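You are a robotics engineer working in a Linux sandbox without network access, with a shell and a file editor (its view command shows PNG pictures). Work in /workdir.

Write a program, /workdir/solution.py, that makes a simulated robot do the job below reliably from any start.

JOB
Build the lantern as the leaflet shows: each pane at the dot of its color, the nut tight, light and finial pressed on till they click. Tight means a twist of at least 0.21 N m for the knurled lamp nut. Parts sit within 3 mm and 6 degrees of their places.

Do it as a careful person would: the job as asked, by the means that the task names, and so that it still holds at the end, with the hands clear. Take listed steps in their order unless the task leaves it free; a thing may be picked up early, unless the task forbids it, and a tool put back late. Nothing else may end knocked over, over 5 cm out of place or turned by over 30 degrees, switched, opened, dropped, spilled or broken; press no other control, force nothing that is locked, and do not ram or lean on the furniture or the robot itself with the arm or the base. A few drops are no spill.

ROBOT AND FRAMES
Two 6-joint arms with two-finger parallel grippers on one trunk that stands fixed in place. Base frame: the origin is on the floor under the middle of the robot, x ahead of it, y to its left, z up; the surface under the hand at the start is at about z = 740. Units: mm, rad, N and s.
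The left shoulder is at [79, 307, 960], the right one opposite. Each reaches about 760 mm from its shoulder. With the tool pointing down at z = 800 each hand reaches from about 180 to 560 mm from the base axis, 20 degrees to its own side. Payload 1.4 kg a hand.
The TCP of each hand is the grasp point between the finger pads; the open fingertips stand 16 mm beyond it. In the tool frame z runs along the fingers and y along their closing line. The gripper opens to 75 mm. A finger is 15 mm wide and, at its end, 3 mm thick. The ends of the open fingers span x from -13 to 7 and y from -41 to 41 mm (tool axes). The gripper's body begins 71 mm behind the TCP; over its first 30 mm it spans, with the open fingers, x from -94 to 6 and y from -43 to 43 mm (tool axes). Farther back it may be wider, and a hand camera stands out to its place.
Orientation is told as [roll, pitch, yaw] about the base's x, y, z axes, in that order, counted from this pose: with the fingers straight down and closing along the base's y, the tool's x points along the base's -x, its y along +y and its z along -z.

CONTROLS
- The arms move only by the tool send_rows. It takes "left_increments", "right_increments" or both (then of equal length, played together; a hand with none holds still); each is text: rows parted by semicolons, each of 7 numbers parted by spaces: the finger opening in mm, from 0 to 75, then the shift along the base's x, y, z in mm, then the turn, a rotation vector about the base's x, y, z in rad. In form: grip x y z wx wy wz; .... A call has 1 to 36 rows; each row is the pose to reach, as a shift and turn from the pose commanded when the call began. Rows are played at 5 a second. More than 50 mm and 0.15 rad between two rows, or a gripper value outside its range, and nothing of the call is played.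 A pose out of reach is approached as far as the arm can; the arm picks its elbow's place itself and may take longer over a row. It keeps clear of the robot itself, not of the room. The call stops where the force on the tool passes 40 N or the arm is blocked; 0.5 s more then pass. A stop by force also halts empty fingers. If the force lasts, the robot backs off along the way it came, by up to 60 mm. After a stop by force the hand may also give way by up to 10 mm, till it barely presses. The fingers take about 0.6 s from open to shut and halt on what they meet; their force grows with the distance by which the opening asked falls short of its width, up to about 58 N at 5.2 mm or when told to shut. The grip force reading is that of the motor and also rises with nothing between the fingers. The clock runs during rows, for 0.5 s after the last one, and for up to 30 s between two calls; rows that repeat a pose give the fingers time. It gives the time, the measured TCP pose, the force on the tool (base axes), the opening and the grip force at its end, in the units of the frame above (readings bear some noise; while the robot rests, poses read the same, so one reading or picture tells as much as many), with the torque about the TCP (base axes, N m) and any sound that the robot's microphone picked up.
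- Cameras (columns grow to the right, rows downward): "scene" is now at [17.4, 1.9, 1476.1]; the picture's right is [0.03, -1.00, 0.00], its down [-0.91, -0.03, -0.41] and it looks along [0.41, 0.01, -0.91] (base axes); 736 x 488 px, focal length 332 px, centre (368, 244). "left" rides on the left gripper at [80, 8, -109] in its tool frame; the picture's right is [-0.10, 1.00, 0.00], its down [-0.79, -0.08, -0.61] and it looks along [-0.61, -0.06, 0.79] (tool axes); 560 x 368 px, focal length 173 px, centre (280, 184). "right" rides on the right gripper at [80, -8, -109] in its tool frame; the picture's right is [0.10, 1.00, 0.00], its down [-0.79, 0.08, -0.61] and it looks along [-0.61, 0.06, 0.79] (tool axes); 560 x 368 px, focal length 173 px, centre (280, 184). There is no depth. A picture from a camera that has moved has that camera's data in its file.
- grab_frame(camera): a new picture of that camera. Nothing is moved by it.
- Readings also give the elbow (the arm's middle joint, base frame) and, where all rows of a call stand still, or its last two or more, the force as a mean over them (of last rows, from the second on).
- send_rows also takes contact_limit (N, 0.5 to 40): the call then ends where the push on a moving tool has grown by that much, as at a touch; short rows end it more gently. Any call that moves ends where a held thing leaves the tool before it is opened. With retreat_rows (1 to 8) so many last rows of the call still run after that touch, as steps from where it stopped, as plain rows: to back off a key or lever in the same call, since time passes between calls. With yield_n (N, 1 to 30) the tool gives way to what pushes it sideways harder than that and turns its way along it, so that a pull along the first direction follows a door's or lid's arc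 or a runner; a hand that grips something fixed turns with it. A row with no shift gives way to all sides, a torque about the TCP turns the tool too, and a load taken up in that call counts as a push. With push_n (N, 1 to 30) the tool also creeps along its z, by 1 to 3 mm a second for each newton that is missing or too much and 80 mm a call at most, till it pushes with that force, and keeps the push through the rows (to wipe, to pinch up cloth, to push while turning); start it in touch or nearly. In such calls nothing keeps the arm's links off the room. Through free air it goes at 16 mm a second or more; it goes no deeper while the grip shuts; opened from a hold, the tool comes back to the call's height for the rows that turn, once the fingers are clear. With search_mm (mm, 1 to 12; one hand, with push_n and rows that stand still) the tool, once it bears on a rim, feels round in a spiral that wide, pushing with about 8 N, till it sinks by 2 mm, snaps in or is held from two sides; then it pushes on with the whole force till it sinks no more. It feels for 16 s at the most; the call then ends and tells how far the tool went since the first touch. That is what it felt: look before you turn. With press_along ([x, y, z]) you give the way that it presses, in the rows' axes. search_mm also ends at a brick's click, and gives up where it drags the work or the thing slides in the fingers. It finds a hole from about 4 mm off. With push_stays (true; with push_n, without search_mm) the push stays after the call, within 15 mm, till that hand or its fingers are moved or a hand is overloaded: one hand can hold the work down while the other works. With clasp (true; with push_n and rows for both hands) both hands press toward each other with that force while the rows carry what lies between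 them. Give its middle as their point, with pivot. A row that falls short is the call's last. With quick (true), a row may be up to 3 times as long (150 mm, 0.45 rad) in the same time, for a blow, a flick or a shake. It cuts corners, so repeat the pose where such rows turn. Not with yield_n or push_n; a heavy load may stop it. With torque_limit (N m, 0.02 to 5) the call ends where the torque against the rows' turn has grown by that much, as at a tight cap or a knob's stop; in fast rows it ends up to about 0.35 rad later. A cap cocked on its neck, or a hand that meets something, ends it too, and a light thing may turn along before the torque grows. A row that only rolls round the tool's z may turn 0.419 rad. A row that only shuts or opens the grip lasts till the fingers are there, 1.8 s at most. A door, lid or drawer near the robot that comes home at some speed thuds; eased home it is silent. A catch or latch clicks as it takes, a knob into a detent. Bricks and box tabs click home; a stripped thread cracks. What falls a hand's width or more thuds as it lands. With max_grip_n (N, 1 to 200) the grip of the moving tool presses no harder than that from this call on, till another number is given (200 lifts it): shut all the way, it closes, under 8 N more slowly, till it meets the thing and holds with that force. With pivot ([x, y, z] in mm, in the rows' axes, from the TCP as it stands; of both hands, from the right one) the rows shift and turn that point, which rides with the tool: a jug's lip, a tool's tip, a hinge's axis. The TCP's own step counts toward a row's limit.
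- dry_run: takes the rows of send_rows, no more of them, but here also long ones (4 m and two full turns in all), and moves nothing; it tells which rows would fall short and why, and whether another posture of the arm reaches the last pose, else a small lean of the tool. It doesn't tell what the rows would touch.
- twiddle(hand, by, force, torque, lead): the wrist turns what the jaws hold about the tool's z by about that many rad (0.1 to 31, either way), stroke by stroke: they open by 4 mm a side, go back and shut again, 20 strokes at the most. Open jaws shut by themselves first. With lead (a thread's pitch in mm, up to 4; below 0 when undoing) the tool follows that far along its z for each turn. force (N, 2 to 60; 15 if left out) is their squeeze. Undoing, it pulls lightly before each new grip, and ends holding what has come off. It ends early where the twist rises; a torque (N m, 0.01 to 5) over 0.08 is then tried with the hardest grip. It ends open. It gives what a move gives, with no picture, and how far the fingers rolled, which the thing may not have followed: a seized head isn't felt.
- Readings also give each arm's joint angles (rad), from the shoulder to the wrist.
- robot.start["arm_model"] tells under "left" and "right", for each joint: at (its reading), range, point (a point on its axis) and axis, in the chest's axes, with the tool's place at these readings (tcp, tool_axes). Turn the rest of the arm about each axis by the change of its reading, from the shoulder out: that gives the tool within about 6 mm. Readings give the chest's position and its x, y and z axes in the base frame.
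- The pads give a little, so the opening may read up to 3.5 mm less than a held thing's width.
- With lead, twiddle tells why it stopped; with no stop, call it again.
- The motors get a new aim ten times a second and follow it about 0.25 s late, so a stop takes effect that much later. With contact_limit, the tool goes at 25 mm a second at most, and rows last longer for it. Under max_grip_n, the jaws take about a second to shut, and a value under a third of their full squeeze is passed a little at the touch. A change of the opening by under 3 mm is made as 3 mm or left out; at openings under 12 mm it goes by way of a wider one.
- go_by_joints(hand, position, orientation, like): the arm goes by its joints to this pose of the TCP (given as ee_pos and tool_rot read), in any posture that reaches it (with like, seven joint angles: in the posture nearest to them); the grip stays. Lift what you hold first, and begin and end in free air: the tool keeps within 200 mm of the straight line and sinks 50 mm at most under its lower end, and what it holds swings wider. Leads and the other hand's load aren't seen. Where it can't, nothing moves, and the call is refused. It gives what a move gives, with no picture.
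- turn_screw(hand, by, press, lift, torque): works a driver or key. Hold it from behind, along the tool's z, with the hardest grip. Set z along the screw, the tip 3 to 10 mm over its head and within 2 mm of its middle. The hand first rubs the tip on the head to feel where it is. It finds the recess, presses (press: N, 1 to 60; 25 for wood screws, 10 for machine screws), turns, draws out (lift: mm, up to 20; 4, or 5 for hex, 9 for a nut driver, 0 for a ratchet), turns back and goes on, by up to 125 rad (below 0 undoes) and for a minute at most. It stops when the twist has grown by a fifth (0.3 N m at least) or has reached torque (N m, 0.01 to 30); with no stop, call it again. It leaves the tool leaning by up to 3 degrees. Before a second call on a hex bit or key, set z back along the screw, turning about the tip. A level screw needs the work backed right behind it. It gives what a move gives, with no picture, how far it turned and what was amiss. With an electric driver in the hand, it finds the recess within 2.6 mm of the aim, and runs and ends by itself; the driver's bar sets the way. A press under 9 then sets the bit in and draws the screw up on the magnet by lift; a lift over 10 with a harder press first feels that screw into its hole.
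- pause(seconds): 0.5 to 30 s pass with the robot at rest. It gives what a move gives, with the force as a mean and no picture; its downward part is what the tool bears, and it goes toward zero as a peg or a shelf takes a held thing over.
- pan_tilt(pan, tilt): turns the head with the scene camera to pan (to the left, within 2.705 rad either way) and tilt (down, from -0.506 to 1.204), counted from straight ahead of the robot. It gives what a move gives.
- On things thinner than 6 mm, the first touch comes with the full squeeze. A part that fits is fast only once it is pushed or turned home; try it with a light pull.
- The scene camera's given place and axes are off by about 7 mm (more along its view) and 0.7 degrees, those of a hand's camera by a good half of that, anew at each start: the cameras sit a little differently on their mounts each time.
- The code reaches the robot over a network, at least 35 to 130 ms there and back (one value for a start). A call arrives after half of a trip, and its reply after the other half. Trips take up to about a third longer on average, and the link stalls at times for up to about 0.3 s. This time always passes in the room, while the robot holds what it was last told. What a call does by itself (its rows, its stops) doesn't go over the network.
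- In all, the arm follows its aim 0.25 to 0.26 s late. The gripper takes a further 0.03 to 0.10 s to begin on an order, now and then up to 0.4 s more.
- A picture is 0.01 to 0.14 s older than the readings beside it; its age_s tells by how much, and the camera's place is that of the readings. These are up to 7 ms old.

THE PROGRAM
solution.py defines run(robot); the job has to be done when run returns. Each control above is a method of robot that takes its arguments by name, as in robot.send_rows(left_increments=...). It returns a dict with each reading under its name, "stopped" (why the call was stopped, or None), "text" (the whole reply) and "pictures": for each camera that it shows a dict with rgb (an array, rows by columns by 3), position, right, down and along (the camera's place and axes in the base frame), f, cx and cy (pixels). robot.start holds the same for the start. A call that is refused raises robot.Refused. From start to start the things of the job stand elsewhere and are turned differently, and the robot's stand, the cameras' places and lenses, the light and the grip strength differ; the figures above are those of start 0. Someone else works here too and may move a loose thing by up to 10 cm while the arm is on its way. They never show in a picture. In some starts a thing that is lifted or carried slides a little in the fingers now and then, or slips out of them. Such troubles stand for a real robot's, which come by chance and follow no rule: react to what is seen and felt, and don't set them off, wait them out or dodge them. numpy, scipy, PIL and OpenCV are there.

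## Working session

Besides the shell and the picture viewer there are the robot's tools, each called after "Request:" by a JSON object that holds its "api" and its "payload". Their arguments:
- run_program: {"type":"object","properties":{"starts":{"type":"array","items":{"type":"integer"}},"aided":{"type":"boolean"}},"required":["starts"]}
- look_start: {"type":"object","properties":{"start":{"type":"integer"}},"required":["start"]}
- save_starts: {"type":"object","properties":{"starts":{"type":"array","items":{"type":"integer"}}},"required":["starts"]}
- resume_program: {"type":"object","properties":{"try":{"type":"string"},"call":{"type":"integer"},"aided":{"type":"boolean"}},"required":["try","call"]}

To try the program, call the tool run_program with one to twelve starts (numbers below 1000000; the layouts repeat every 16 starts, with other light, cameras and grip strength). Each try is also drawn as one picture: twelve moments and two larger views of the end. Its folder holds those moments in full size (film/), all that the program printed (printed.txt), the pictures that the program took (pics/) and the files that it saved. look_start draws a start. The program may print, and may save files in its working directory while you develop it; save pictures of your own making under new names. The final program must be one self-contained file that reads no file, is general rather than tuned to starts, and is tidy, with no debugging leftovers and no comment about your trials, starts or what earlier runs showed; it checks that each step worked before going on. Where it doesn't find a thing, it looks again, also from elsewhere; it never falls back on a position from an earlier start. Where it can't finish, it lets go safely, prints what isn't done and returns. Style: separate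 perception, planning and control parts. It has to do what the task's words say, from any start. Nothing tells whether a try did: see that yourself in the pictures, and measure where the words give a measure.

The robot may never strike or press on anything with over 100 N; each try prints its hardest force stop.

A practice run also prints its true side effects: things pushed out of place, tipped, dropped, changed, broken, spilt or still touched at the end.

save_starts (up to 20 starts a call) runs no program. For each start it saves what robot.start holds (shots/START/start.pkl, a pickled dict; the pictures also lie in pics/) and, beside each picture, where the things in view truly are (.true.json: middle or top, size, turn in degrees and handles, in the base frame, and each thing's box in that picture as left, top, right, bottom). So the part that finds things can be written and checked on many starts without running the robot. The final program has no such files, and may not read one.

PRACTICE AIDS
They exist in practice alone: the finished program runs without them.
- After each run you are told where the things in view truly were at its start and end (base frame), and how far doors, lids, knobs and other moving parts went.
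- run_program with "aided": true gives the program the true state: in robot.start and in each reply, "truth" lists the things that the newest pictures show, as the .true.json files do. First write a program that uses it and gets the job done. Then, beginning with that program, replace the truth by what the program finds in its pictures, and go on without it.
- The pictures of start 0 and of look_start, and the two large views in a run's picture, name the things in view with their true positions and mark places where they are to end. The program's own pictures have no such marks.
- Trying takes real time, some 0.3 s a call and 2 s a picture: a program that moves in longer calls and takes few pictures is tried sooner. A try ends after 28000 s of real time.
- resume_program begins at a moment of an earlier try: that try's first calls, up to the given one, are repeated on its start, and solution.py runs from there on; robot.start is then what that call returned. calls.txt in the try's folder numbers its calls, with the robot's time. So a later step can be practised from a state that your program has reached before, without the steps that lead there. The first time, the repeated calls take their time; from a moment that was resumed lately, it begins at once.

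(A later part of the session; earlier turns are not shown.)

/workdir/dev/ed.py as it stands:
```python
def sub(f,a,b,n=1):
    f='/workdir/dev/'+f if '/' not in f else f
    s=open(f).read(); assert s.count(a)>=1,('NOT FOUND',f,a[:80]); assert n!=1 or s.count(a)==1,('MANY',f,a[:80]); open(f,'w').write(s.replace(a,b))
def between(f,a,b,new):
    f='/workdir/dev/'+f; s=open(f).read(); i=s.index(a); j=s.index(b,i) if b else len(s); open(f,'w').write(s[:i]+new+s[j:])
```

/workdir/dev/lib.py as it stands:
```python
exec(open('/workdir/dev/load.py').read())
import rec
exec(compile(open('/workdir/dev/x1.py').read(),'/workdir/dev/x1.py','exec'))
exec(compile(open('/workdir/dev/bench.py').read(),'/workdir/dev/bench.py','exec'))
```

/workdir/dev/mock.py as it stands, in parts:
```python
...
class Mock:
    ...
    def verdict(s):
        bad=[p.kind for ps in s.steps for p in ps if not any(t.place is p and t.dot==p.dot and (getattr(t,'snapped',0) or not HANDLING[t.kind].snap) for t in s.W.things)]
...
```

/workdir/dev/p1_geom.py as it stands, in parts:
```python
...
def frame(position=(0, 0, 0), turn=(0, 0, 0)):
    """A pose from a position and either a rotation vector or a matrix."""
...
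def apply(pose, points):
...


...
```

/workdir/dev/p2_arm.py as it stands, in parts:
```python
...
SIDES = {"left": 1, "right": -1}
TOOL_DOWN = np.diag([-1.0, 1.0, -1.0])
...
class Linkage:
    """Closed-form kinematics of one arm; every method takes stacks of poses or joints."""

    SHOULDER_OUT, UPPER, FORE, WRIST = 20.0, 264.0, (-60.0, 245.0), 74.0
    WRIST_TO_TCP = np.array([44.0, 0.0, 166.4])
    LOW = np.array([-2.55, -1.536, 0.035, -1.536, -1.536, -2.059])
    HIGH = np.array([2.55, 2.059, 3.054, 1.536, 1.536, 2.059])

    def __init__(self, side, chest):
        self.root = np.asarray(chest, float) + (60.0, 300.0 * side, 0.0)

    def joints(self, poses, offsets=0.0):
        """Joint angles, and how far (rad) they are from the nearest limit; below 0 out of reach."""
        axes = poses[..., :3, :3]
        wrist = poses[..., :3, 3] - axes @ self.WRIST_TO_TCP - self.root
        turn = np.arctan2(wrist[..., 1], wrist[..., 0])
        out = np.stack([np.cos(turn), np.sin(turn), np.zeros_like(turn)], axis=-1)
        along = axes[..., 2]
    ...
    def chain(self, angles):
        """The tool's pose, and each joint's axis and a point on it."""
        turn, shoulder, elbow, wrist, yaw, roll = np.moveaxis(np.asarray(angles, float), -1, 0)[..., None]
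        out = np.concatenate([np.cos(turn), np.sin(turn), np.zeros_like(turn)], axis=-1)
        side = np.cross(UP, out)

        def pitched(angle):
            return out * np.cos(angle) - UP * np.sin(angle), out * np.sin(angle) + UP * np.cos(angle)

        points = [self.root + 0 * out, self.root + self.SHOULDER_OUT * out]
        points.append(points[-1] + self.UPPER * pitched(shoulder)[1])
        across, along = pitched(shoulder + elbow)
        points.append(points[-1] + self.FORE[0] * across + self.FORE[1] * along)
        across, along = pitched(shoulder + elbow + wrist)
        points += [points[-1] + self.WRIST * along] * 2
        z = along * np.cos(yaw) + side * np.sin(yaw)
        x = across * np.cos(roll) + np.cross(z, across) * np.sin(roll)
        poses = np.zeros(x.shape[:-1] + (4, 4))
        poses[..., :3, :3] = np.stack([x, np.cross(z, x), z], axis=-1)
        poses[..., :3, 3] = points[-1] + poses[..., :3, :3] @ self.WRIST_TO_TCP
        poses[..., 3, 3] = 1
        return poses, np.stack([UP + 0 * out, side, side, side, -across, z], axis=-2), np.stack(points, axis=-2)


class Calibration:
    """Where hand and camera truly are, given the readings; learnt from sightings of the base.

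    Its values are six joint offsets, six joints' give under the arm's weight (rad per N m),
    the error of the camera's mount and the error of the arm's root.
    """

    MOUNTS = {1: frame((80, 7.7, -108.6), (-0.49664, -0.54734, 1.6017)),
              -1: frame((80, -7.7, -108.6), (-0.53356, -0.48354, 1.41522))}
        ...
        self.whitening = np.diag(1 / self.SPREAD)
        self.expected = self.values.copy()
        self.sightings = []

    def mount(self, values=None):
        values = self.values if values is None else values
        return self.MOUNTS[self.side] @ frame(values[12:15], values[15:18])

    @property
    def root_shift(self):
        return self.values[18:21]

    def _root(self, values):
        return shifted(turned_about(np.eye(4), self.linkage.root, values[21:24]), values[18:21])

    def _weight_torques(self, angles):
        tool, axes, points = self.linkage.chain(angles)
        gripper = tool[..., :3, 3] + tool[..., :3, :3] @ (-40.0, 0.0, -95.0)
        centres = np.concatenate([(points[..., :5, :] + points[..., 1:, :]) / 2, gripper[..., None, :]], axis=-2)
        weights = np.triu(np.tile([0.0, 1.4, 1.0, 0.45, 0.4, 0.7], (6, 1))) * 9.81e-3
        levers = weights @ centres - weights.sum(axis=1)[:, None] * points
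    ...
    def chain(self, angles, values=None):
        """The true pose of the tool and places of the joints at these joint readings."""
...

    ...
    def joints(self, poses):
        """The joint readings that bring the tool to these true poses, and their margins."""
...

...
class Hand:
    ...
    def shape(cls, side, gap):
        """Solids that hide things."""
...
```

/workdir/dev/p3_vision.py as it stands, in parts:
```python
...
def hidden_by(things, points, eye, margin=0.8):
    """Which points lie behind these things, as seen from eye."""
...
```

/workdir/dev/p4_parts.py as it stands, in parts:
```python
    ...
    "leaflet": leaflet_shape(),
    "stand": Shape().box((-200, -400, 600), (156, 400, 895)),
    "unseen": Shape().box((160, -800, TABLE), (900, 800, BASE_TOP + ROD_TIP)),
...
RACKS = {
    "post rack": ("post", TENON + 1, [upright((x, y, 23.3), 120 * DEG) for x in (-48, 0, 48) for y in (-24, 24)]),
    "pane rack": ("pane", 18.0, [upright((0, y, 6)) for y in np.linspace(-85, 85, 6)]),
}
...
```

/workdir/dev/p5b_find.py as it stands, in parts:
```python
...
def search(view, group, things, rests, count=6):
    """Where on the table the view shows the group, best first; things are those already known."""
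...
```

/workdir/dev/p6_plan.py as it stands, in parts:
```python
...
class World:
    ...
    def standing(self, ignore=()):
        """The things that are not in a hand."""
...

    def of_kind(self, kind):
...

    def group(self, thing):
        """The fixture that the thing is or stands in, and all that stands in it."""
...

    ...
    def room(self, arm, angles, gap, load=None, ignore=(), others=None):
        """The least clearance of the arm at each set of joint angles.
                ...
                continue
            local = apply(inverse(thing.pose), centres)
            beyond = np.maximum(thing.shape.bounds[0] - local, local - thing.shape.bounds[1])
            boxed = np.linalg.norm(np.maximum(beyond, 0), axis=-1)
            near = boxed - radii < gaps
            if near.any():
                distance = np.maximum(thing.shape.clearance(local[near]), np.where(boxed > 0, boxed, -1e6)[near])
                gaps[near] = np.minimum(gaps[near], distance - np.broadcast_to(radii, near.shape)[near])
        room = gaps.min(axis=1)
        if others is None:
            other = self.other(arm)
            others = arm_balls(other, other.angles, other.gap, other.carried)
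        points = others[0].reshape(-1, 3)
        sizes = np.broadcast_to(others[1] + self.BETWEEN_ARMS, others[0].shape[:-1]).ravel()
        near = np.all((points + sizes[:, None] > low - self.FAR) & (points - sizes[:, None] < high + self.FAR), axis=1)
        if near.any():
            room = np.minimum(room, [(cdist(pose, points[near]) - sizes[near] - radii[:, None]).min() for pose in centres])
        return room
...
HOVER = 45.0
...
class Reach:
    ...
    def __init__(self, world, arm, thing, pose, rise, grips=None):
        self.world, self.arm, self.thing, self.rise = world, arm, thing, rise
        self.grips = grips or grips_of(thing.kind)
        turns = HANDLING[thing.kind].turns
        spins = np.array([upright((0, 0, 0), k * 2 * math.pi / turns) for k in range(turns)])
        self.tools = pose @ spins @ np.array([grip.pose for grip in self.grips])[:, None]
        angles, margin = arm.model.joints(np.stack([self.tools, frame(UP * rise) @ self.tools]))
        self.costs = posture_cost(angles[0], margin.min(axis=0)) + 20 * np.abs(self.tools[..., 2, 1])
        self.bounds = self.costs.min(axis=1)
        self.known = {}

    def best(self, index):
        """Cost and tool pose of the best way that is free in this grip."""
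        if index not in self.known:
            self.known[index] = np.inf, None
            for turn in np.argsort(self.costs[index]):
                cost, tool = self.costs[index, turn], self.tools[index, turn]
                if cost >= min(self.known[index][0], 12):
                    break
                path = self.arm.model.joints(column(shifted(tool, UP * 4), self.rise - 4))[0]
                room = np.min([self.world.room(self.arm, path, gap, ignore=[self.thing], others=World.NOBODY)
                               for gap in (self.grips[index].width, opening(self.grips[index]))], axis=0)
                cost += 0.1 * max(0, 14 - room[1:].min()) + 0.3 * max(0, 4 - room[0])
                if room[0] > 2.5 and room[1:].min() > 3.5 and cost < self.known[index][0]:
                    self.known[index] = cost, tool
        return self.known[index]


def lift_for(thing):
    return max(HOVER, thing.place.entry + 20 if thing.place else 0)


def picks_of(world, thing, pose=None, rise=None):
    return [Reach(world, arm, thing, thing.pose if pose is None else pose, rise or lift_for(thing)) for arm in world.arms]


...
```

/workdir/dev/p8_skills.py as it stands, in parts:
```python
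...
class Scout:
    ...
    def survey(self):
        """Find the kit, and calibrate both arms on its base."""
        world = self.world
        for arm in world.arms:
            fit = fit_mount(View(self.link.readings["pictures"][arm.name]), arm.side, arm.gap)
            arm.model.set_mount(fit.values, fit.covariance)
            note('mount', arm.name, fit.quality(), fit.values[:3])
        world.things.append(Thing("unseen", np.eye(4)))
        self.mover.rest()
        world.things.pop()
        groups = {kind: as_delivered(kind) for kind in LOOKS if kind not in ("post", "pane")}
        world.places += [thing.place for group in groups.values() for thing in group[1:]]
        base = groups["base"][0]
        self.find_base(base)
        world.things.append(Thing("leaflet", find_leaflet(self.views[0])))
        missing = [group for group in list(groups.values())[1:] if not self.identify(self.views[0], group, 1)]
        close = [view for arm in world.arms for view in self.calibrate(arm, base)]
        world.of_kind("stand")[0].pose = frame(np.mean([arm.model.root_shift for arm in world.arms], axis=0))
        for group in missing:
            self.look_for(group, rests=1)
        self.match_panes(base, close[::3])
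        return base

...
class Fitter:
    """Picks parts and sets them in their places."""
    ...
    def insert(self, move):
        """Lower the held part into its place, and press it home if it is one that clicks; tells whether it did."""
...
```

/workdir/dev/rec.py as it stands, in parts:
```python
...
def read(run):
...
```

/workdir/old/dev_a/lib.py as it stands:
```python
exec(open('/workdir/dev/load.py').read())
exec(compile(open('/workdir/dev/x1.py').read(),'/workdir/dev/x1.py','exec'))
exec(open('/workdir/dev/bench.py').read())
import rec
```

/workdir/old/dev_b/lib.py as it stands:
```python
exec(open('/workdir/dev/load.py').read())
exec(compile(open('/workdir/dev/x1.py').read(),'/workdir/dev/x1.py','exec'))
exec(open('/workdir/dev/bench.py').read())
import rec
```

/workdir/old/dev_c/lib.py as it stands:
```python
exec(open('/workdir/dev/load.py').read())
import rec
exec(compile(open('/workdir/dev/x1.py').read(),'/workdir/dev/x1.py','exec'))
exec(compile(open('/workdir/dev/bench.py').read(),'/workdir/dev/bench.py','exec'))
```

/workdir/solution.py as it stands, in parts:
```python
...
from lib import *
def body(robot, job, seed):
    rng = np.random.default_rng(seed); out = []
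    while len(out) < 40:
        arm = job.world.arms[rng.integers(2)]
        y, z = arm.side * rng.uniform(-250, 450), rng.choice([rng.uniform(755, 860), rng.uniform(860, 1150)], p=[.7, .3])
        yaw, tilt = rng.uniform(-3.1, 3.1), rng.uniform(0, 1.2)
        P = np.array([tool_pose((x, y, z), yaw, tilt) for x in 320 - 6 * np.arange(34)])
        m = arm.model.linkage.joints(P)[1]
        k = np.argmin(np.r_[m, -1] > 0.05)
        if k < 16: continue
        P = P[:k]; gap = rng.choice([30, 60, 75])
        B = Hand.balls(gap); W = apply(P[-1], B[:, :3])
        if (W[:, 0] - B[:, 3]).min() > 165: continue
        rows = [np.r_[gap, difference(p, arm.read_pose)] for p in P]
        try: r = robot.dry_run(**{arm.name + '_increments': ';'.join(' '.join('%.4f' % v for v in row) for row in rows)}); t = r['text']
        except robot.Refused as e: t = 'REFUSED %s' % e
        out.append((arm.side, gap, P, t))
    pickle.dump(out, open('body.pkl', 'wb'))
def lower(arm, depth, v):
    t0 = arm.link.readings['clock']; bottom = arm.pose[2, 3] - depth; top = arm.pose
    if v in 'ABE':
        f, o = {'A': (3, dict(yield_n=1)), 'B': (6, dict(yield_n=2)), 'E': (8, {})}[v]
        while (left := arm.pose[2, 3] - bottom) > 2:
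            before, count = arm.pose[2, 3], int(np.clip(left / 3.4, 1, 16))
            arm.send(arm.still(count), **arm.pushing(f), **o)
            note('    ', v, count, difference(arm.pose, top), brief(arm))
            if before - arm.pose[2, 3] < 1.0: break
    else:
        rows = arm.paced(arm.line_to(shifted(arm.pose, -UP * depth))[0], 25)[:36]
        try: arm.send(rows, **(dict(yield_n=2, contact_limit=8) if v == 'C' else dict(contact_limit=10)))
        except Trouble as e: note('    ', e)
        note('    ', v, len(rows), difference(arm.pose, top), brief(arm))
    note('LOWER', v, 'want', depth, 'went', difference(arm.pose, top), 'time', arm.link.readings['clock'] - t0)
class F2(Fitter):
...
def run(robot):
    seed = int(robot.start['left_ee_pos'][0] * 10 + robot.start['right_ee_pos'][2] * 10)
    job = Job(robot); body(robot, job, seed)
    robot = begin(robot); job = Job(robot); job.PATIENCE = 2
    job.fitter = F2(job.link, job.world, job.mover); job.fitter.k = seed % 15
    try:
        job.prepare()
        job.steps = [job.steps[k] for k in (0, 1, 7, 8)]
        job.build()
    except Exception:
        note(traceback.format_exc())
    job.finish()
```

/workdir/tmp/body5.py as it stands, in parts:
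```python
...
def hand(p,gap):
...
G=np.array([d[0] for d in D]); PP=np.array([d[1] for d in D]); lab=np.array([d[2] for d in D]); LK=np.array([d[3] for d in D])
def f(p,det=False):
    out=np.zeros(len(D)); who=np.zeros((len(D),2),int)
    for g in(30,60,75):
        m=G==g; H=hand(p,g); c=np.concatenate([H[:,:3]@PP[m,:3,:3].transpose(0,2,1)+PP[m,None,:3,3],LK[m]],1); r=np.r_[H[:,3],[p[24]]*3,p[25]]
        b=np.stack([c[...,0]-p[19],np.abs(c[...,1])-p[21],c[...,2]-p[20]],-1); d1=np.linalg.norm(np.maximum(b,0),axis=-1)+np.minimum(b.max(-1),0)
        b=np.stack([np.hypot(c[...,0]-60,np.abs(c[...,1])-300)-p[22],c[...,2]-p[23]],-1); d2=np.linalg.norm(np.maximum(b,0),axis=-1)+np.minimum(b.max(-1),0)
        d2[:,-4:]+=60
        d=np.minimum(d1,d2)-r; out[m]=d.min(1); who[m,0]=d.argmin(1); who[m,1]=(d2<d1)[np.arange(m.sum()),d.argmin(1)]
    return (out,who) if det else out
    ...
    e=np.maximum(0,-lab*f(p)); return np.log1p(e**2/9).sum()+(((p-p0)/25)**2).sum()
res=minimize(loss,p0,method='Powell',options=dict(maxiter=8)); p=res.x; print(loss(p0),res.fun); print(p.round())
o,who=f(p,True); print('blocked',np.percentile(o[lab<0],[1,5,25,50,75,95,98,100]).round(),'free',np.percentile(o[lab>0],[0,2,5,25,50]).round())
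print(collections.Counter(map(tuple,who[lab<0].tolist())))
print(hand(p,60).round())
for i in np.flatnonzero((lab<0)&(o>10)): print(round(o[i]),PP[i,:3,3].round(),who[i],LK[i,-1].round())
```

```bash
cd /workdir; cat >> tmp/body5.py <<'E'
print('-----')
idx=[]
for n,(side,gap,P,k,why,ch) in enumerate(pickle.load(open('tmp/body.pkl','rb'))):
    if ('body' in why or why=='ok') and k>0: idx+=[n//40]*(1+(k<len(P)))
idx=np.array(idx)
for s,fn in enumerate(sorted(glob.glob('runs/029_*/body.pkl'))):
    m=(idx==s)&(lab<0); print(fn.split('/')[1],np.percentile(o[m],[10,50,90]).round(), rec.read(fn.split('/')[1])[0][3]['chest position'])
m=lab<0
for k in sorted(set(who[m,0])):
    mm=m&(who[:,0]==k); print(k,mm.sum(),np.percentile(o[mm],[10,50,90]).round())
E
python tmp/body5.py | sed -n '/-----/,$p'
```

```text
-----
029_start1 [-9. -4.  6.] [0.0, -0.1, 959.9]
029_start12 [-12.  -3.  14.] [-0.0, -0.1, 960.0]
029_start13 [-8. -2. 10.] [0.1, 0.2, 960.1]
029_start14 [-13.  -2.   3.] [-0.1, -0.1, 960.1]
029_start15 [-12.  -0.  13.] [-0.1, -0.2, 960.1]
029_start3 [-8. -1. 10.] [0.2, -0.0, 960.0]
029_start4 [-11.  -2.  13.] [-0.1, -0.1, 960.3]
029_start5 [-13.  -4.  10.] [-0.1, 0.0, 960.0]
029_start6 [-11.  -2.  13.] [-0.1, 0.0, 960.0]
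029_start7 [-10.  -0.   8.] [0.1, 0.1, 960.0]
029_start8 [-10.   1.  12.] [0.1, -0.1, 960.0]
029_start9 [-10.  -0.   8.] [0.0, -0.1, 960.0]
0 55 [-11.  -4.   9.]
1 34 [-10.  -1.  14.]
2 59 [-9. -2. 13.]
6 1 [-0. -0. -0.]
7 51 [-9. -1.  8.]
8 39 [-11.   1.  13.]
9 22 [-10.  -0.  13.]
10 64 [-10.  -2.  10.]
15 39 [-14.  -4.  10.]
16 3 [-4. -0.  1.]
22 1 [-6. -6. -6.]
```

```bash
cd /workdir; cat >> tmp/body5.py <<'E'
print('=====')
rows=[]
for i in np.flatnonzero((lab<0)&(who[:,1]==0)&(who[:,0]<19)):
    c=apply(PP[i],hand(p,G[i])[who[i,0],:3]); rows.append((o[i],c[2],abs(c[1]),G[i],PP[i,2,2],PP[i,0,2],PP[i,0,0],abs(PP[i,0,1])))
rows=np.array(rows)
for j,nm in enumerate('z y gap zz zx xx yx'.split(),1):
    q=np.argsort(rows[:,j]); print(nm,[(round(float(rows[s,j].mean()),1),int(np.median(rows[s,0])),int(np.std(rows[s,0]))) for s in np.array_split(q,7)])
import re
S=[]
for f in sorted(glob.glob('runs/029_*/body.pkl')):
    for side,gap,P,t in pickle.load(open(f,'rb')):
        m=re.search(r'row (\d+): [^;]*body; short by ([\d.]+)',t)
        if m and int(m.group(1))>1: S.append(float(m.group(2)))
print(collections.Counter(S).most_common(12))
E
python tmp/body5.py | sed -n '/=====/,$p'
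```

```text
=====
z [(806.2, 0, 8), (827.5, -1, 7), (837.3, 0, 7), (849.5, -3, 7), (860.8, -5, 6), (872.5, -4, 7), (887.6, 2, 15)]
y [(20.9, -2, 6), (63.4, 0, 14), (110.6, -1, 12), (154.9, -1, 7), (211.9, -3, 7), (299.2, -2, 8), (392.7, -2, 8)]
gap [(30.0, 5, 10), (30.0, 6, 6), (55.7, -2, 6), (60.0, -2, 6), (62.2, -4, 5), (75.0, -6, 4), (75.0, -6, 14)]
zz [(-1.0, -1, 8), (-1.0, 0, 6), (-0.9, -1, 8), (-0.9, -2, 6), (-0.8, -1, 7), (-0.7, 0, 8), (-0.5, -4, 17)]
zx [(-0.3, 0, 7), (-0.0, 0, 9), (0.0, -2, 8), (0.1, -3, 6), (0.2, 0, 6), (0.4, -2, 6), (0.6, -2, 17)]
xx [(-0.9, -3, 4), (-0.7, 0, 6), (-0.5, -1, 14), (-0.3, -2, 12), (-0.1, -3, 9), (0.2, -2, 8), (0.6, 2, 7)]
yx [(0.2, -2, 14), (0.5, 0, 11), (0.7, -2, 7), (0.8, -1, 7), (0.9, 0, 8), (1.0, -1, 8), (1.0, -3, 8)]
[(5.0, 72), (8.0, 66), (4.0, 60), (7.0, 54), (6.0, 44), (3.0, 37), (9.0, 33), (10.0, 2)]
```

```bash
cd /workdir; sed -i 's/H=hand(p,g)/H=hand(p,75)/; s/hand(p,60)/hand(p,75)/; s/hand(p,G\[i\])/hand(p,75)/; s/maxiter=8/maxiter=14/' tmp/body5.py; python tmp/body5.py | sed '/-----/,$d' | head -45
```

```text
802.3282278364603 189.39974746182986
[  20.  -74.    9.   27.   -8.  -90.    2.   40.    8.  -75.  -98.   96.    0. -127.   14.   84. -111.   12.   40.  153.  859.  430.   45. 1010.   40.   43.  -44. -125.   35.]
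blocked [-20. -10.  -6.  -3.   0.   7.  11.  90.] free [-22.  -8.  -5.   0.   3.]
Counter({(10, 0): 59, (0, 0): 59, (2, 0): 51, (8, 0): 44, (1, 0): 35, (7, 0): 28, (15, 0): 26, (9, 0): 20, (16, 0): 16, (7, 1): 13, (15, 1): 9, (2, 1): 3, (16, 1): 3, (10, 1): 2})
[[   0.  -40.   14.   20.]
 [ -74.  -46.  -58.   27.]
 [  -8.  -46.  -58.   27.]
 [ -90.  -40.  -75.    8.]
 [ -90.  -40.  -98.    8.]
 [   2.  -40.  -75.    8.]
 [   2.  -40.  -98.    8.]
 [  96.   -0. -127.   14.]
 [   0.   40.   14.   20.]
 [ -74.   46.  -58.   27.]
 [  -8.   46.  -58.   27.]
 [ -90.   40.  -75.    8.]
 [ -90.   40.  -98.    8.]
 [   2.   40.  -75.    8.]
 [   2.   40.  -98.    8.]
 [  96.    0. -127.   14.]
 [  84.    0. -111.   12.]
 [ -44.    0. -166.   40.]
 [ -44.    0. -125.   35.]]
13 [ 248. -429.  843.] [7 0] [ 208. -344.  987.]
90 [158.  53. 995.] [7 0] [  27.   48. 1106.]
11 [248. 172. 766.] [15  0] [230. 141. 934.]
66 [134.  50. 969.] [7 0] [  15.  103. 1081.]
11 [206. 116. 838.] [1 0] [ 167.  126. 1005.]
17 [ 218. -279.  843.] [7 1] [ 218. -279. 1015.]
12 [ 170. -354.  905.] [8 0] [ 196. -334. 1074.]
12 [200.  94. 850.] [8 0] [ 143.   54. 1007.]
15 [ 260. -385.  915.] [7 1] [ 197. -340. 1069.]
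11 [218.  26. 839.] [8 0] [ 199.   62. 1007.]
11 [ 218. -316.  810.] [7 1] [ 246. -330.  979.]
```

```bash
cd /workdir; PYTHONPATH=dev python - <<'E'
from ed import *
sub('p2_arm.py','''class Calibration:''','''    def body_clearance(self, angles):
        """How far the hand is from where the robot stops it for the sake of its own stand and shoulders."""
        tools = self.chain(np.atleast_2d(angles))[0]
        x, y, z = np.moveaxis(self.GUARD[:, :3] @ tools[:, :3, :3].transpose(0, 2, 1) + tools[:, None, :3, 3], -1, 0)
        stand = np.stack([x - 153, np.abs(y) - 430, z - 860])
        shoulder = np.stack([np.hypot(x - 60, np.abs(y) - 300) - 55, z - 1010])
        return (np.minimum(*(np.linalg.norm(np.maximum(beyond, 0), axis=0) for beyond in (stand, shoulder)))
                - self.GUARD[:, 3]).min(axis=1)


class Calibration:''')
sub('p2_arm.py','''np.stack(points, axis=-2)


    def body''','''np.stack(points, axis=-2)

    def body''')
sub('p2_arm.py','''    HIGH = np.array([2.55, 2.059, 3.054, 1.536, 1.536, 2.059])
''','''    HIGH = np.array([2.55, 2.059, 3.054, 1.536, 1.536, 2.059])
    GUARD = np.array([(x, side * y, z, radius) for side in (-1, 1) for x, y, z, radius in (
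        (0, 40, 14, 20), (-74, 46, -58, 27), (-8, 46, -58, 27), (-90, 40, -86, 12), (92, 0, -122, 20), (-44, 0, -166, 40))])
''')
sub('p2_arm.py','''    @property
    def root_shift(self):
        return self.values[18:21]

''','')
sub('p8_skills.py','''        world.of_kind("stand")[0].pose = frame(np.mean([arm.model.root_shift for arm in world.arms], axis=0))
''','')
sub('p4_parts.py','(156, 400, 895)','(154, 420, 860)'); sub('p4_parts.py','(-200, -400, 600)','(-200, -420, 600)')
sub('p6_plan.py','''        room = gaps.min(axis=1)
''','''        room = np.minimum(gaps.min(axis=1), arm.model.linkage.body_clearance(angles) - 6)
''')
sub('p6_plan.py','''                cost += 0.1 * max(0, 14 - room[1:].min()) + 0.3 * max(0, 4 - room[0])
''','''                cost += 0.1 * max(0, 14 - room[1:].min()) + 0.3 * max(0, 4 - room[0]) + 3 * self.hidden(tool)
''')
sub('p6_plan.py','''        return self.known[index]


def lift_for''','''        return self.known[index]

    def hidden(self, tool):
        """The share of the part that things apart from its own fixture would hide from the hand's camera."""
        points, eye = apply(self.pose, self.thing.shape.inner), apply(tool, self.arm.model.mount()[:3, 3])
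        others = [thing for thing in self.world.standing([self.thing]) if not thing.place and thing.kind not in RACKS]
        return np.mean([hidden_by(others, points, eye + UP * height) for height in (9, HOVER)])


def lift_for''')
sub('p6_plan.py','''        self.world, self.arm, self.thing, self.rise = world, arm, thing, rise
''','''        self.world, self.arm, self.thing, self.pose, self.rise = world, arm, thing, pose, rise
''')
E
python - <<'E'
import sys; sys.path.insert(0,'/workdir/dev')
from lib import *
R=pickle.load(open('/workdir/tmp/body.pkl','rb'))
o=[Linkage(s,ch).body_clearance(Linkage(s,ch).joints(P[k])[0])[0] for s,g,P,k,why,ch in R if 'body' in why and k>0]
print(np.percentile(o,[5,50,90,95,98,99]).round())
for run,i,h in (('028_start2',78,'left'),('028_start4',356,'right'),('028_start0',263,'right'),('028_start0',265,'right')):
    r=rec.read(run)[i][3]; P=frame(r[h+'_ee_pos'], Rotation.from_euler("xyz", r[h+'_tool_rot']).as_matrix() @ TOOL_DOWN); lk=Linkage(SIDES[h],r['chest position']); print(lk.body_clearance(lk.joints(P)[0]))
E
sed -n 49,200p dev/mock.py
```

```text
[-14.  -4.   3.   5.   8.  10.]
[-4.723]
[-4.944]
[-11.63]
[-9.748]
    def __init__(s,lay,seed=0,events=None,out=None):
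        s.rng=rng=np.random.default_rng(lay+100*seed); st=pickle.load(open(f'/workdir/shots/{lay}/start.pkl','rb')); L=pickle.load(open('/workdir/tmp/layouts.pkl','rb'))[lay]
        s.st=st; s.arms={}; s.clock=0; s.events=events or (lambda m,what,a:None); s.pics=0; s.calls=0; s.cpu=0; s.out=out; s.problems=[]; s.last=time.process_time()
        for n,side in SIDES.items():
            a=type('A',(),{})(); a.name=n; a.side=side; a.model=Calibration(side,st['chest position']); a.model.values=rng.normal(size=24)*Calibration.SPREAD*np.r_[[.8]*18,[.3]*6]
            a.cmd=frame(st[n+'_ee_pos'],Rotation.from_euler('xyz',st[n+'_tool_rot']).as_matrix()@TOOL_DOWN); a.read=a.cmd.copy(); a.angles=a.model.linkage.joints(a.read)[0]
            a.gap=75.; a.load=None; a.in_tool=None; a.force=0; a.torque=0; a.carried=None; a.turn=None; s.arms[n]=a
        s.W=W=World(list(s.arms.values()))
        for kind,P in L.items():
            g=as_delivered(kind); move_all(g,P); W.things+=g; W.places+=[t.place for t in g[1:]]
        for t,d in zip(W.of_kind('pane'),rng.permutation(6)): t.dot=int(d)
        s.base=W.of_kind('base')[0]; s.steps=leaflet_steps(s.base); W.places+=[p for ps in s.steps for p in ps]; s.nut=0.; s.home={id(t):t.pose.copy() for t in W.things}
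        s.head=View(st['pictures']['scene']).told; s.pan,s.tilt=st['head pan, tilt']; s.head0=(s.head,s.pan,s.tilt); s.head_err=np.r_[rng.normal(size=3)*(3,3,6),rng.normal(size=3)*0.007]
        s.heard=False; s.start=s.reply(); s.start['pictures']={c:s.picture(c) for c in('scene','left','right')}
    def say(s,*a):
        s.problems.append(' '.join(map(str,a))); note('MOCK',*a)
    def tool(s,a): return a.model.tool(a.angles)
    def picture(s,c):
        items=[(TABLETOP,'table',np.eye(4),(122,141,127))]+[(t.shape,t.kind,t.pose,PANE[t.dot] if t.kind=='pane' else COL[t.kind]) for t in s.W.things]
        items+=[(Hand.shape(a.side,round(a.gap)),'hand',s.tool(a),COL['hand']) for a in s.arms.values()]
        if c=='scene': told=s.head; true=nudged(told,s.head_err); f,w,h=s.st['pictures']['scene']['f'],736,488
        else:
            a=s.arms[c]; told=a.read@Calibration.MOUNTS[a.side]; true=s.tool(a)@a.model.mount(); f,w,h=173.,560,368
        s.pics+=1; rgb=render(true,f,w,h,items,s.rng)
        if s.out: cv2.imwrite(f'{s.out}/{s.calls:04d}_{c}.png',rgb[...,::-1])
        return dict(rgb=rgb,position=told[:3,3],right=told[:3,0],down=told[:3,1],along=told[:3,2],f=f,cx=w/2,cy=h/2)
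    def enter(s):
        d=time.process_time()-s.last; s.cpu+=d; s.clock+=d+0.1; s.calls+=1; s.events(s,'call',None)
    def reply(s,stopped=None,text=''):
        r={'stopped':stopped,'text':text+('\nheard: snap' if s.heard else ''),'clock':round(s.clock,1),'chest position':s.st['chest position'],'pictures':{}}; s.heard=False
        for n,a in s.arms.items():
            r.update({n+'_ee_pos':a.read[:3,3].round(1).tolist(),n+'_tool_rot':Rotation.from_matrix(a.read[:3,:3]@TOOL_DOWN).as_euler('xyz').round(3).tolist(),
                      n+'_wrist_force':[0,0,3+a.force],n+'_ft_torque':[0,0,a.torque],n+'_finger_gap':a.gap,n+'_grip_force':0})
        s.last=time.process_time(); return r
    def grab_frame(s,camera):
        s.enter(); p=s.picture(camera); r=s.reply(); r['pictures'][camera]=p; return r
    def pan_tilt(s,pan,tilt):
        s.enter(); H,p0,t0=s.head0; H=turned_about(H,H[:3,3],UP*-p0); H=turned_about(H,H[:3,3],np.array([0,tilt-t0,0])); s.head=turned_about(H,H[:3,3],UP*pan); s.clock+=1; return s.reply()
    def place_of(s,t,P,reach=7):
        for p in s.W.places:
            if p.kind==t.kind and s.W.is_free(p):
                o=apply(P,p.tip)-apply(p.pose,p.tip)
                if length(o[:2])<reach and lean_of(P)<0.3: return p,o
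        return None,None
    def support(s,a,T,search,force):
        """shift that contact gives the tool"""
        t=a.load; P=T@a.in_tool; p,o=s.place_of(t,P,12); old=apply(t.pose,p.tip)[2]-apply(p.pose,p.tip)[2] if p else 0
        if p is None or o[2]>p.entry and old>p.entry-1:
            a.inside=None; low=apply(P,t.shape.corners)[:,2].min(); return UP*max(0,TABLE-low)
        tol=HANDLING[t.kind].tolerance+0.7
        if getattr(a,'inside',None) is not p and length(o[:2])>(4.5 if search else tol): return UP*max(0,p.entry-o[2])
        a.inside=p; snap=HANDLING[t.kind].snap; floor=0
        if snap and not getattr(t,'snapped',False):
            if (snap*.8-o[2])*2.5>12: t.snapped=True; s.heard=True
            else: floor=snap*.8
        return np.r_[-o[:2],max(0,floor-o[2])]
    def grip(s,a,g):
        T=s.tool(a)
        if a.load or a.turn is not None:
            if g>a.gap+1:
                t,a.load,a.carried,a.turn=a.load,None,None,None
                if t: s.drop(t)
                a.gap=g
            return
        if g<a.gap:
            for t in s.W.standing():
                if t.kind in HANDLING:
                    loc=apply(inverse(T)@t.pose,t.shape.corners); pad=apply(inverse(t.pose)@T,np.array([(x,y,z) for x in(-5,0,5) for y in np.arange(-a.gap/2,a.gap/2,.5) for z in(4,9,14)]))
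                    ins=t.shape.clearance(pad)<0
                    if ins.any():
                        y=apply(inverse(T)@t.pose,pad[ins])[:,1]; w=np.ptp(y)+.5
                        if w>g:
                            a.gap=w-1; c=(y.max()+y.min())/2
                            if abs(c)>3: s.say('off-centre grip',t.kind,round(c,1))
                            if t.kind=='nut' and t.place: a.turn=yaw_of(T); return
                            if getattr(t,'snapped',0): s.say('regrip of snapped',t.kind)
                            a.inside=t.place; t.place=None; a.load=t; a.in_tool=shifted(inverse(T)@t.pose,(0,-c,0)); t.pose=T@a.in_tool; a.carried=(t.shape,a.in_tool); a.since=s.calls; return
        a.gap=g
    def drop(s,t,scatter=0):
        p,o=s.place_of(t,t.pose,3)
        if p and o[2]<p.entry+1:
            n=HANDLING[t.kind].turns; e=wrap(yaw_of(t.pose)-yaw_of(p.pose),2*math.pi/n) if n<24 else 0
            if abs(e)>5*DEG: s.say('turned',t.kind,e/DEG)
            snap=HANDLING[t.kind].snap
            t.pose=upright(p.pose[:3,3]+UP*(snap*.8 if snap and not getattr(t,'snapped',0) else 0),yaw_of(t.pose)-e); t.place=p
        else:
            low=apply(t.pose,t.shape.corners)[:,2].min()
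            if low>TABLE+4: s.say('dropped',t.kind,t.pose[:3,3].round())
            if low>TABLE+4 or t.kind in('post','pane','finial') and lean_of(t.pose)<1:
                rest=upright((0,0,0),s.rng.uniform(-3,3))@LOOKS[t.kind][1][0][0]
                for k in range(500):
                    c=np.r_[t.middle[:2]+s.rng.normal(size=2)*(scatter+k),TABLE]; t2=shifted(rest,c-apply(rest,t.shape.middle)*(1,1,0))
                    if s.W.clearance(apply(t2,t.shape.corners),[t]).min()>4: break
                t.pose=t2
            else:
                if lean_of(t.pose)<0.3: t.pose=upright(t.pose[:3,3],yaw_of(t.pose))
                t.pose=shifted(t.pose,UP*(TABLE-apply(t.pose,t.shape.corners)[:,2].min()))
    def send_rows(s,left_increments=None,right_increments=None,push_n=None,press_along=None,search_mm=None,torque_limit=None,quick=False,max_grip_n=None,contact_limit=None):
        s.enter(); R={n:np.array([r.split() for r in t.split(';')],float) for n,t in(('left',left_increments),('right',right_increments)) if t}
        k=3 if quick else 1; N=len(list(R.values())[0]); stopped=None; text=''
        for r in R.values():
            d=np.diff(np.vstack([np.zeros(7),r]),axis=0)
            if len(r)!=N or N>36 or np.linalg.norm(d[:,1:4],axis=1).max()>50*k or np.linalg.norm(d[:,4:],axis=1).max()>.15*k or r[:,0].min()<0 or r[:,0].max()>75:
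                s.say('refused',np.linalg.norm(d[:,1:4],axis=1).max(),np.linalg.norm(d[:,4:],axis=1).max()); raise s.Refused('rows')
        C={n:s.arms[n].cmd.copy() for n in R}; creep=0; worst={}; noise={n:np.r_[s.rng.normal(size=3)*.3,0,0,0]*(np.abs(R[n][:,1:]).max()>1e-3) for n in R}
        for i in range(N):
            s.clock+=.2
            for n,r in R.items():
                a=s.arms[n]
                if abs(r[i,0]-a.gap)>1:
                    if i==0 and np.abs(r[0,1:]).max()<1e-3: s.clock+=.6
                    s.grip(a,r[i,0])
                if push_n and a.turn is None: creep+=3.2*(1+1.5*(i==N-1))
                a.cmd=nudged(C[n],r[i,1:]+np.r_[np.array(press_along or (0,0,0))*creep,0,0,0]); read=nudged(a.cmd,noise[n]); ang,m=a.model.linkage.joints(read)
                if m<-0.03: s.say('out of reach',n,m.round(2)); text='out of reach'; continue
                T=a.model.tool(ang); a.force=0; a.torque=0
                if a.load:
                    sh=s.support(a,T,search_mm,push_n)
                    if length(sh)>0:
                        read=shifted(read,sh); ang=a.model.linkage.joints(read)[0]; T=a.model.tool(ang); a.force=sh[2]*2.5
                        if push_n and sh[2]>0: a.cmd=read.copy(); creep-=sh[2]; a.force=push_n
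                        if a.force>40: s.say('force',a.force); stopped='force'
                    a.load.pose=T@a.in_tool
                a.read,a.angles=read,ang
                if a.turn is not None:
                    nut=s.W.of_kind('nut')[0]; d=wrap(a.turn-yaw_of(T)); a.turn=yaw_of(T); s.nut+=d; full=2*math.pi*(THREAD_START-NUT_SEAT)
                    nut.pose=shifted(nut.place.pose,-UP*min(s.nut,full)/2/math.pi); a.torque=max(0,s.nut-full)/DEG*0.004; s.tq=a.torque
                    if torque_limit and a.torque>torque_limit: stopped='torque'
                s.events(s,'row',a)
            for n in R:
                a=s.arms[n]; ig=[a.load] if a.load else [t for t in s.W.standing() if a.turn is not None and t.kind=='nut']
                rm=s.W.room(a,a.angles,a.gap,ignore=ig,others=World.NOBODY)[0]
                if a.load and not s.place_of(a.load,a.load.pose,12)[0]:
                    pts=apply(a.load.pose,a.load.shape.corners); rm=min(rm,s.W.clearance(pts).min())
                o=s.W.other(a); rm2=distances_between(arm_balls(a,a.angles,a.gap,a.carried),arm_balls(o,o.angles,o.gap,o.carried)).min()+25
                if min(rm,rm2)<worst.get(n,(0,))[0]: worst[n]=(round(min(rm,rm2),1),'arms' if rm2<rm else 'thing',i,s.tool(a)[:3,3].round())
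            if stopped: break
        for n,w in worst.items():
            if w[0]<-1: s.say('collision',n,*w)
        s.clock+=.5; return s.reply(stopped,text)
    def verdict(s):
        bad=[p.kind for ps in s.steps for p in ps if not any(t.place is p and t.dot==p.dot and (getattr(t,'snapped',0) or not HANDLING[t.kind].snap) for t in s.W.things)]
        return 'missing %s tq %.2f clock %.0f cpu %.0f calls %d pics %d problems %d %s'%(bad,getattr(s,'tq',0),s.clock,s.cpu,s.calls,s.pics,len(s.problems),s.problems[:6])
```

```bash
cd /workdir; sed -i 's/max_grip_n=None,contact_limit=None):/max_grip_n=None,contact_limit=None,yield_n=None):/' dev/mock.py
cat > dev/smoke.py <<'E'
import sys,os,runpy; sys.path.insert(0,'/workdir/dev')
os.environ['OMP_NUM_THREADS']=os.environ['OPENBLAS_NUM_THREADS']='1'
from lib import *
exec(compile(open('/workdir/dev/mock.py').read(),'/workdir/dev/mock.py','exec'))
d='/workdir/mruns/smoke'; os.makedirs(d,exist_ok=True); os.chdir(d)
for f in glob.glob('*.pkl'): os.remove(f)
m=Mock(int(sys.argv[1]),0); runpy.run_path('/workdir/solution.py')['run'](m); print(m.verdict())
if os.path.exists('trace.txt'): os.system('grep -A12 Traceback trace.txt | head -30')
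E
python - <<'E'
s=open('/workdir/solution.py').read()
a=s.index('def body('); b=s.index('def lower(')
s=s[:a]+s[b:]
s=s.replace("    job = Job(robot); body(robot, job, seed)\n","").replace("job.fitter = F2(job.link, job.world, job.mover); job.fitter.k = seed % 15","job.fitter.k = seed % 15; Fitter.insert = F2.insert")
open('/workdir/solution.py','w').write(s)
E
python dev/smoke.py 4; python - <<'E'
import pickle
for l in range(16):
    st=pickle.load(open(f'/workdir/shots/{l}/start.pkl','rb')); k=int(st['left_ee_pos'][0]*10+st['right_ee_pos'][2]*10)%15; print(l,k%5,k%3,end=' | ')
E
```

```text
done: light
done: tube
done: bead
done: finial
not done: tightening the nut
missing ['post', 'post', 'post', 'post', 'post', 'post', 'pane', 'pane', 'pane', 'pane', 'pane', 'pane', 'roof', 'cap', 'nut'] tq 0.00 clock 370 cpu 18 calls 224 pics 113 problems 0 []
0 3 2 | 1 1 2 | 2 0 1 | 3 3 0 | 4 3 1 | 5 0 0 | 6 3 0 | 7 4 2 | 8 3 1 | 9 0 2 | 10 1 0 | 11 3 0 | 12 2 0 | 13 4 2 | 14 0 0 | 15 1 0 | 
```

```bash
cd /workdir; ls; ls dev; wc -l dev/p*.py; cat solution.py
```

```text
dev
mruns
old
pics
runs
shots
solution.py
start0
tmp
__pycache__
bench.py
ed.py
events.py
geo.py
kin.py
lib.py
load.py
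mall.sh
mock.py
mont.py
mrun.py
p1_geom.py
p2_arm.py
p3_vision.py
p4_parts.py
p5_see.py
p5b_find.py
p6_plan.py
p7_control.py
p8_skills.py
p9_job.py
rec.py
rig.py
smoke.py
tr.sh
x1.py
   244 dev/p1_geom.py
   218 dev/p2_arm.py
   199 dev/p3_vision.py
   195 dev/p4_parts.py
   155 dev/p5_see.py
   187 dev/p5b_find.py
   415 dev/p6_plan.py
   223 dev/p7_control.py
   472 dev/p8_skills.py
   135 dev/p9_job.py
  2443 total
import os, sys
os.environ['OMP_NUM_THREADS'] = os.environ['OPENBLAS_NUM_THREADS'] = '1'
sys.path.insert(0, '/workdir/dev')
from lib import *
def lower(arm, depth, v):
    t0 = arm.link.readings['clock']; bottom = arm.pose[2, 3] - depth; top = arm.pose
    if v in 'ABE':
        f, o = {'A': (3, dict(yield_n=1)), 'B': (6, dict(yield_n=2)), 'E': (8, {})}[v]
        while (left := arm.pose[2, 3] - bottom) > 2:
            before, count = arm.pose[2, 3], int(np.clip(left / 3.4, 1, 16))
            arm.send(arm.still(count), **arm.pushing(f), **o)
            note('    ', v, count, difference(arm.pose, top), brief(arm))
            if before - arm.pose[2, 3] < 1.0: break
    else:
        rows = arm.paced(arm.line_to(shifted(arm.pose, -UP * depth))[0], 25)[:36]
        try: arm.send(rows, **(dict(yield_n=2, contact_limit=8) if v == 'C' else dict(contact_limit=10)))
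        except Trouble as e: note('    ', e)
        note('    ', v, len(rows), difference(arm.pose, top), brief(arm))
    note('LOWER', v, 'want', depth, 'went', difference(arm.pose, top), 'time', arm.link.readings['clock'] - t0)
class F2(Fitter):
    def insert(self, move):
        arm, place, kind = move.arm, move.place, move.thing.kind
        self.measure(move, 6.0)
        order = list(np.roll(list('ABCDE'), self.k))
        if kind == 'tube': order = order[:2]
        if kind == 'finial': order = ['B']
        for i, v in enumerate(order):
            if i: arm.rise(place.entry + 8 - self.offset(move)[2], speed=50)
            self.align(move, place.entry + 3.5, 3)
            lower(arm, self.offset(move)[2] - dict(light=28, tube=0, bead=1, finial=2)[kind], v)
            self.measure(move); note('AT', kind, v, self.offset(move))
        if kind in ('light', 'finial'):
            clicks, top, p = self.link.clicks, arm.pose, self.k % 3
            for f in (6, 10, 14, 18, 22, 26, 30):
                for rep in range(2 if kind == 'light' and f < 14 else 1):
                    arm.send(arm.still(6), **arm.pushing(f), **[dict(yield_n=1), dict(yield_n=3), {}][p])
                    note('PUSH', kind, p, f, self.offset(move), difference(arm.pose, top)[3:] / DEG, brief(arm))
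                if self.link.clicks > clicks: break
            self.measure(move); note('AT', kind, self.offset(move))
            return True
        return False
def run(robot):
    seed = int(robot.start['left_ee_pos'][0] * 10 + robot.start['right_ee_pos'][2] * 10)
    robot = begin(robot); job = Job(robot); job.PATIENCE = 2
    job.fitter.k = seed % 15; Fitter.insert = F2.insert
    try:
        job.prepare()
        job.steps = [job.steps[k] for k in (0, 1, 7, 8)]
        job.build()
    except Exception:
        note(traceback.format_exc())
    job.finish()
```

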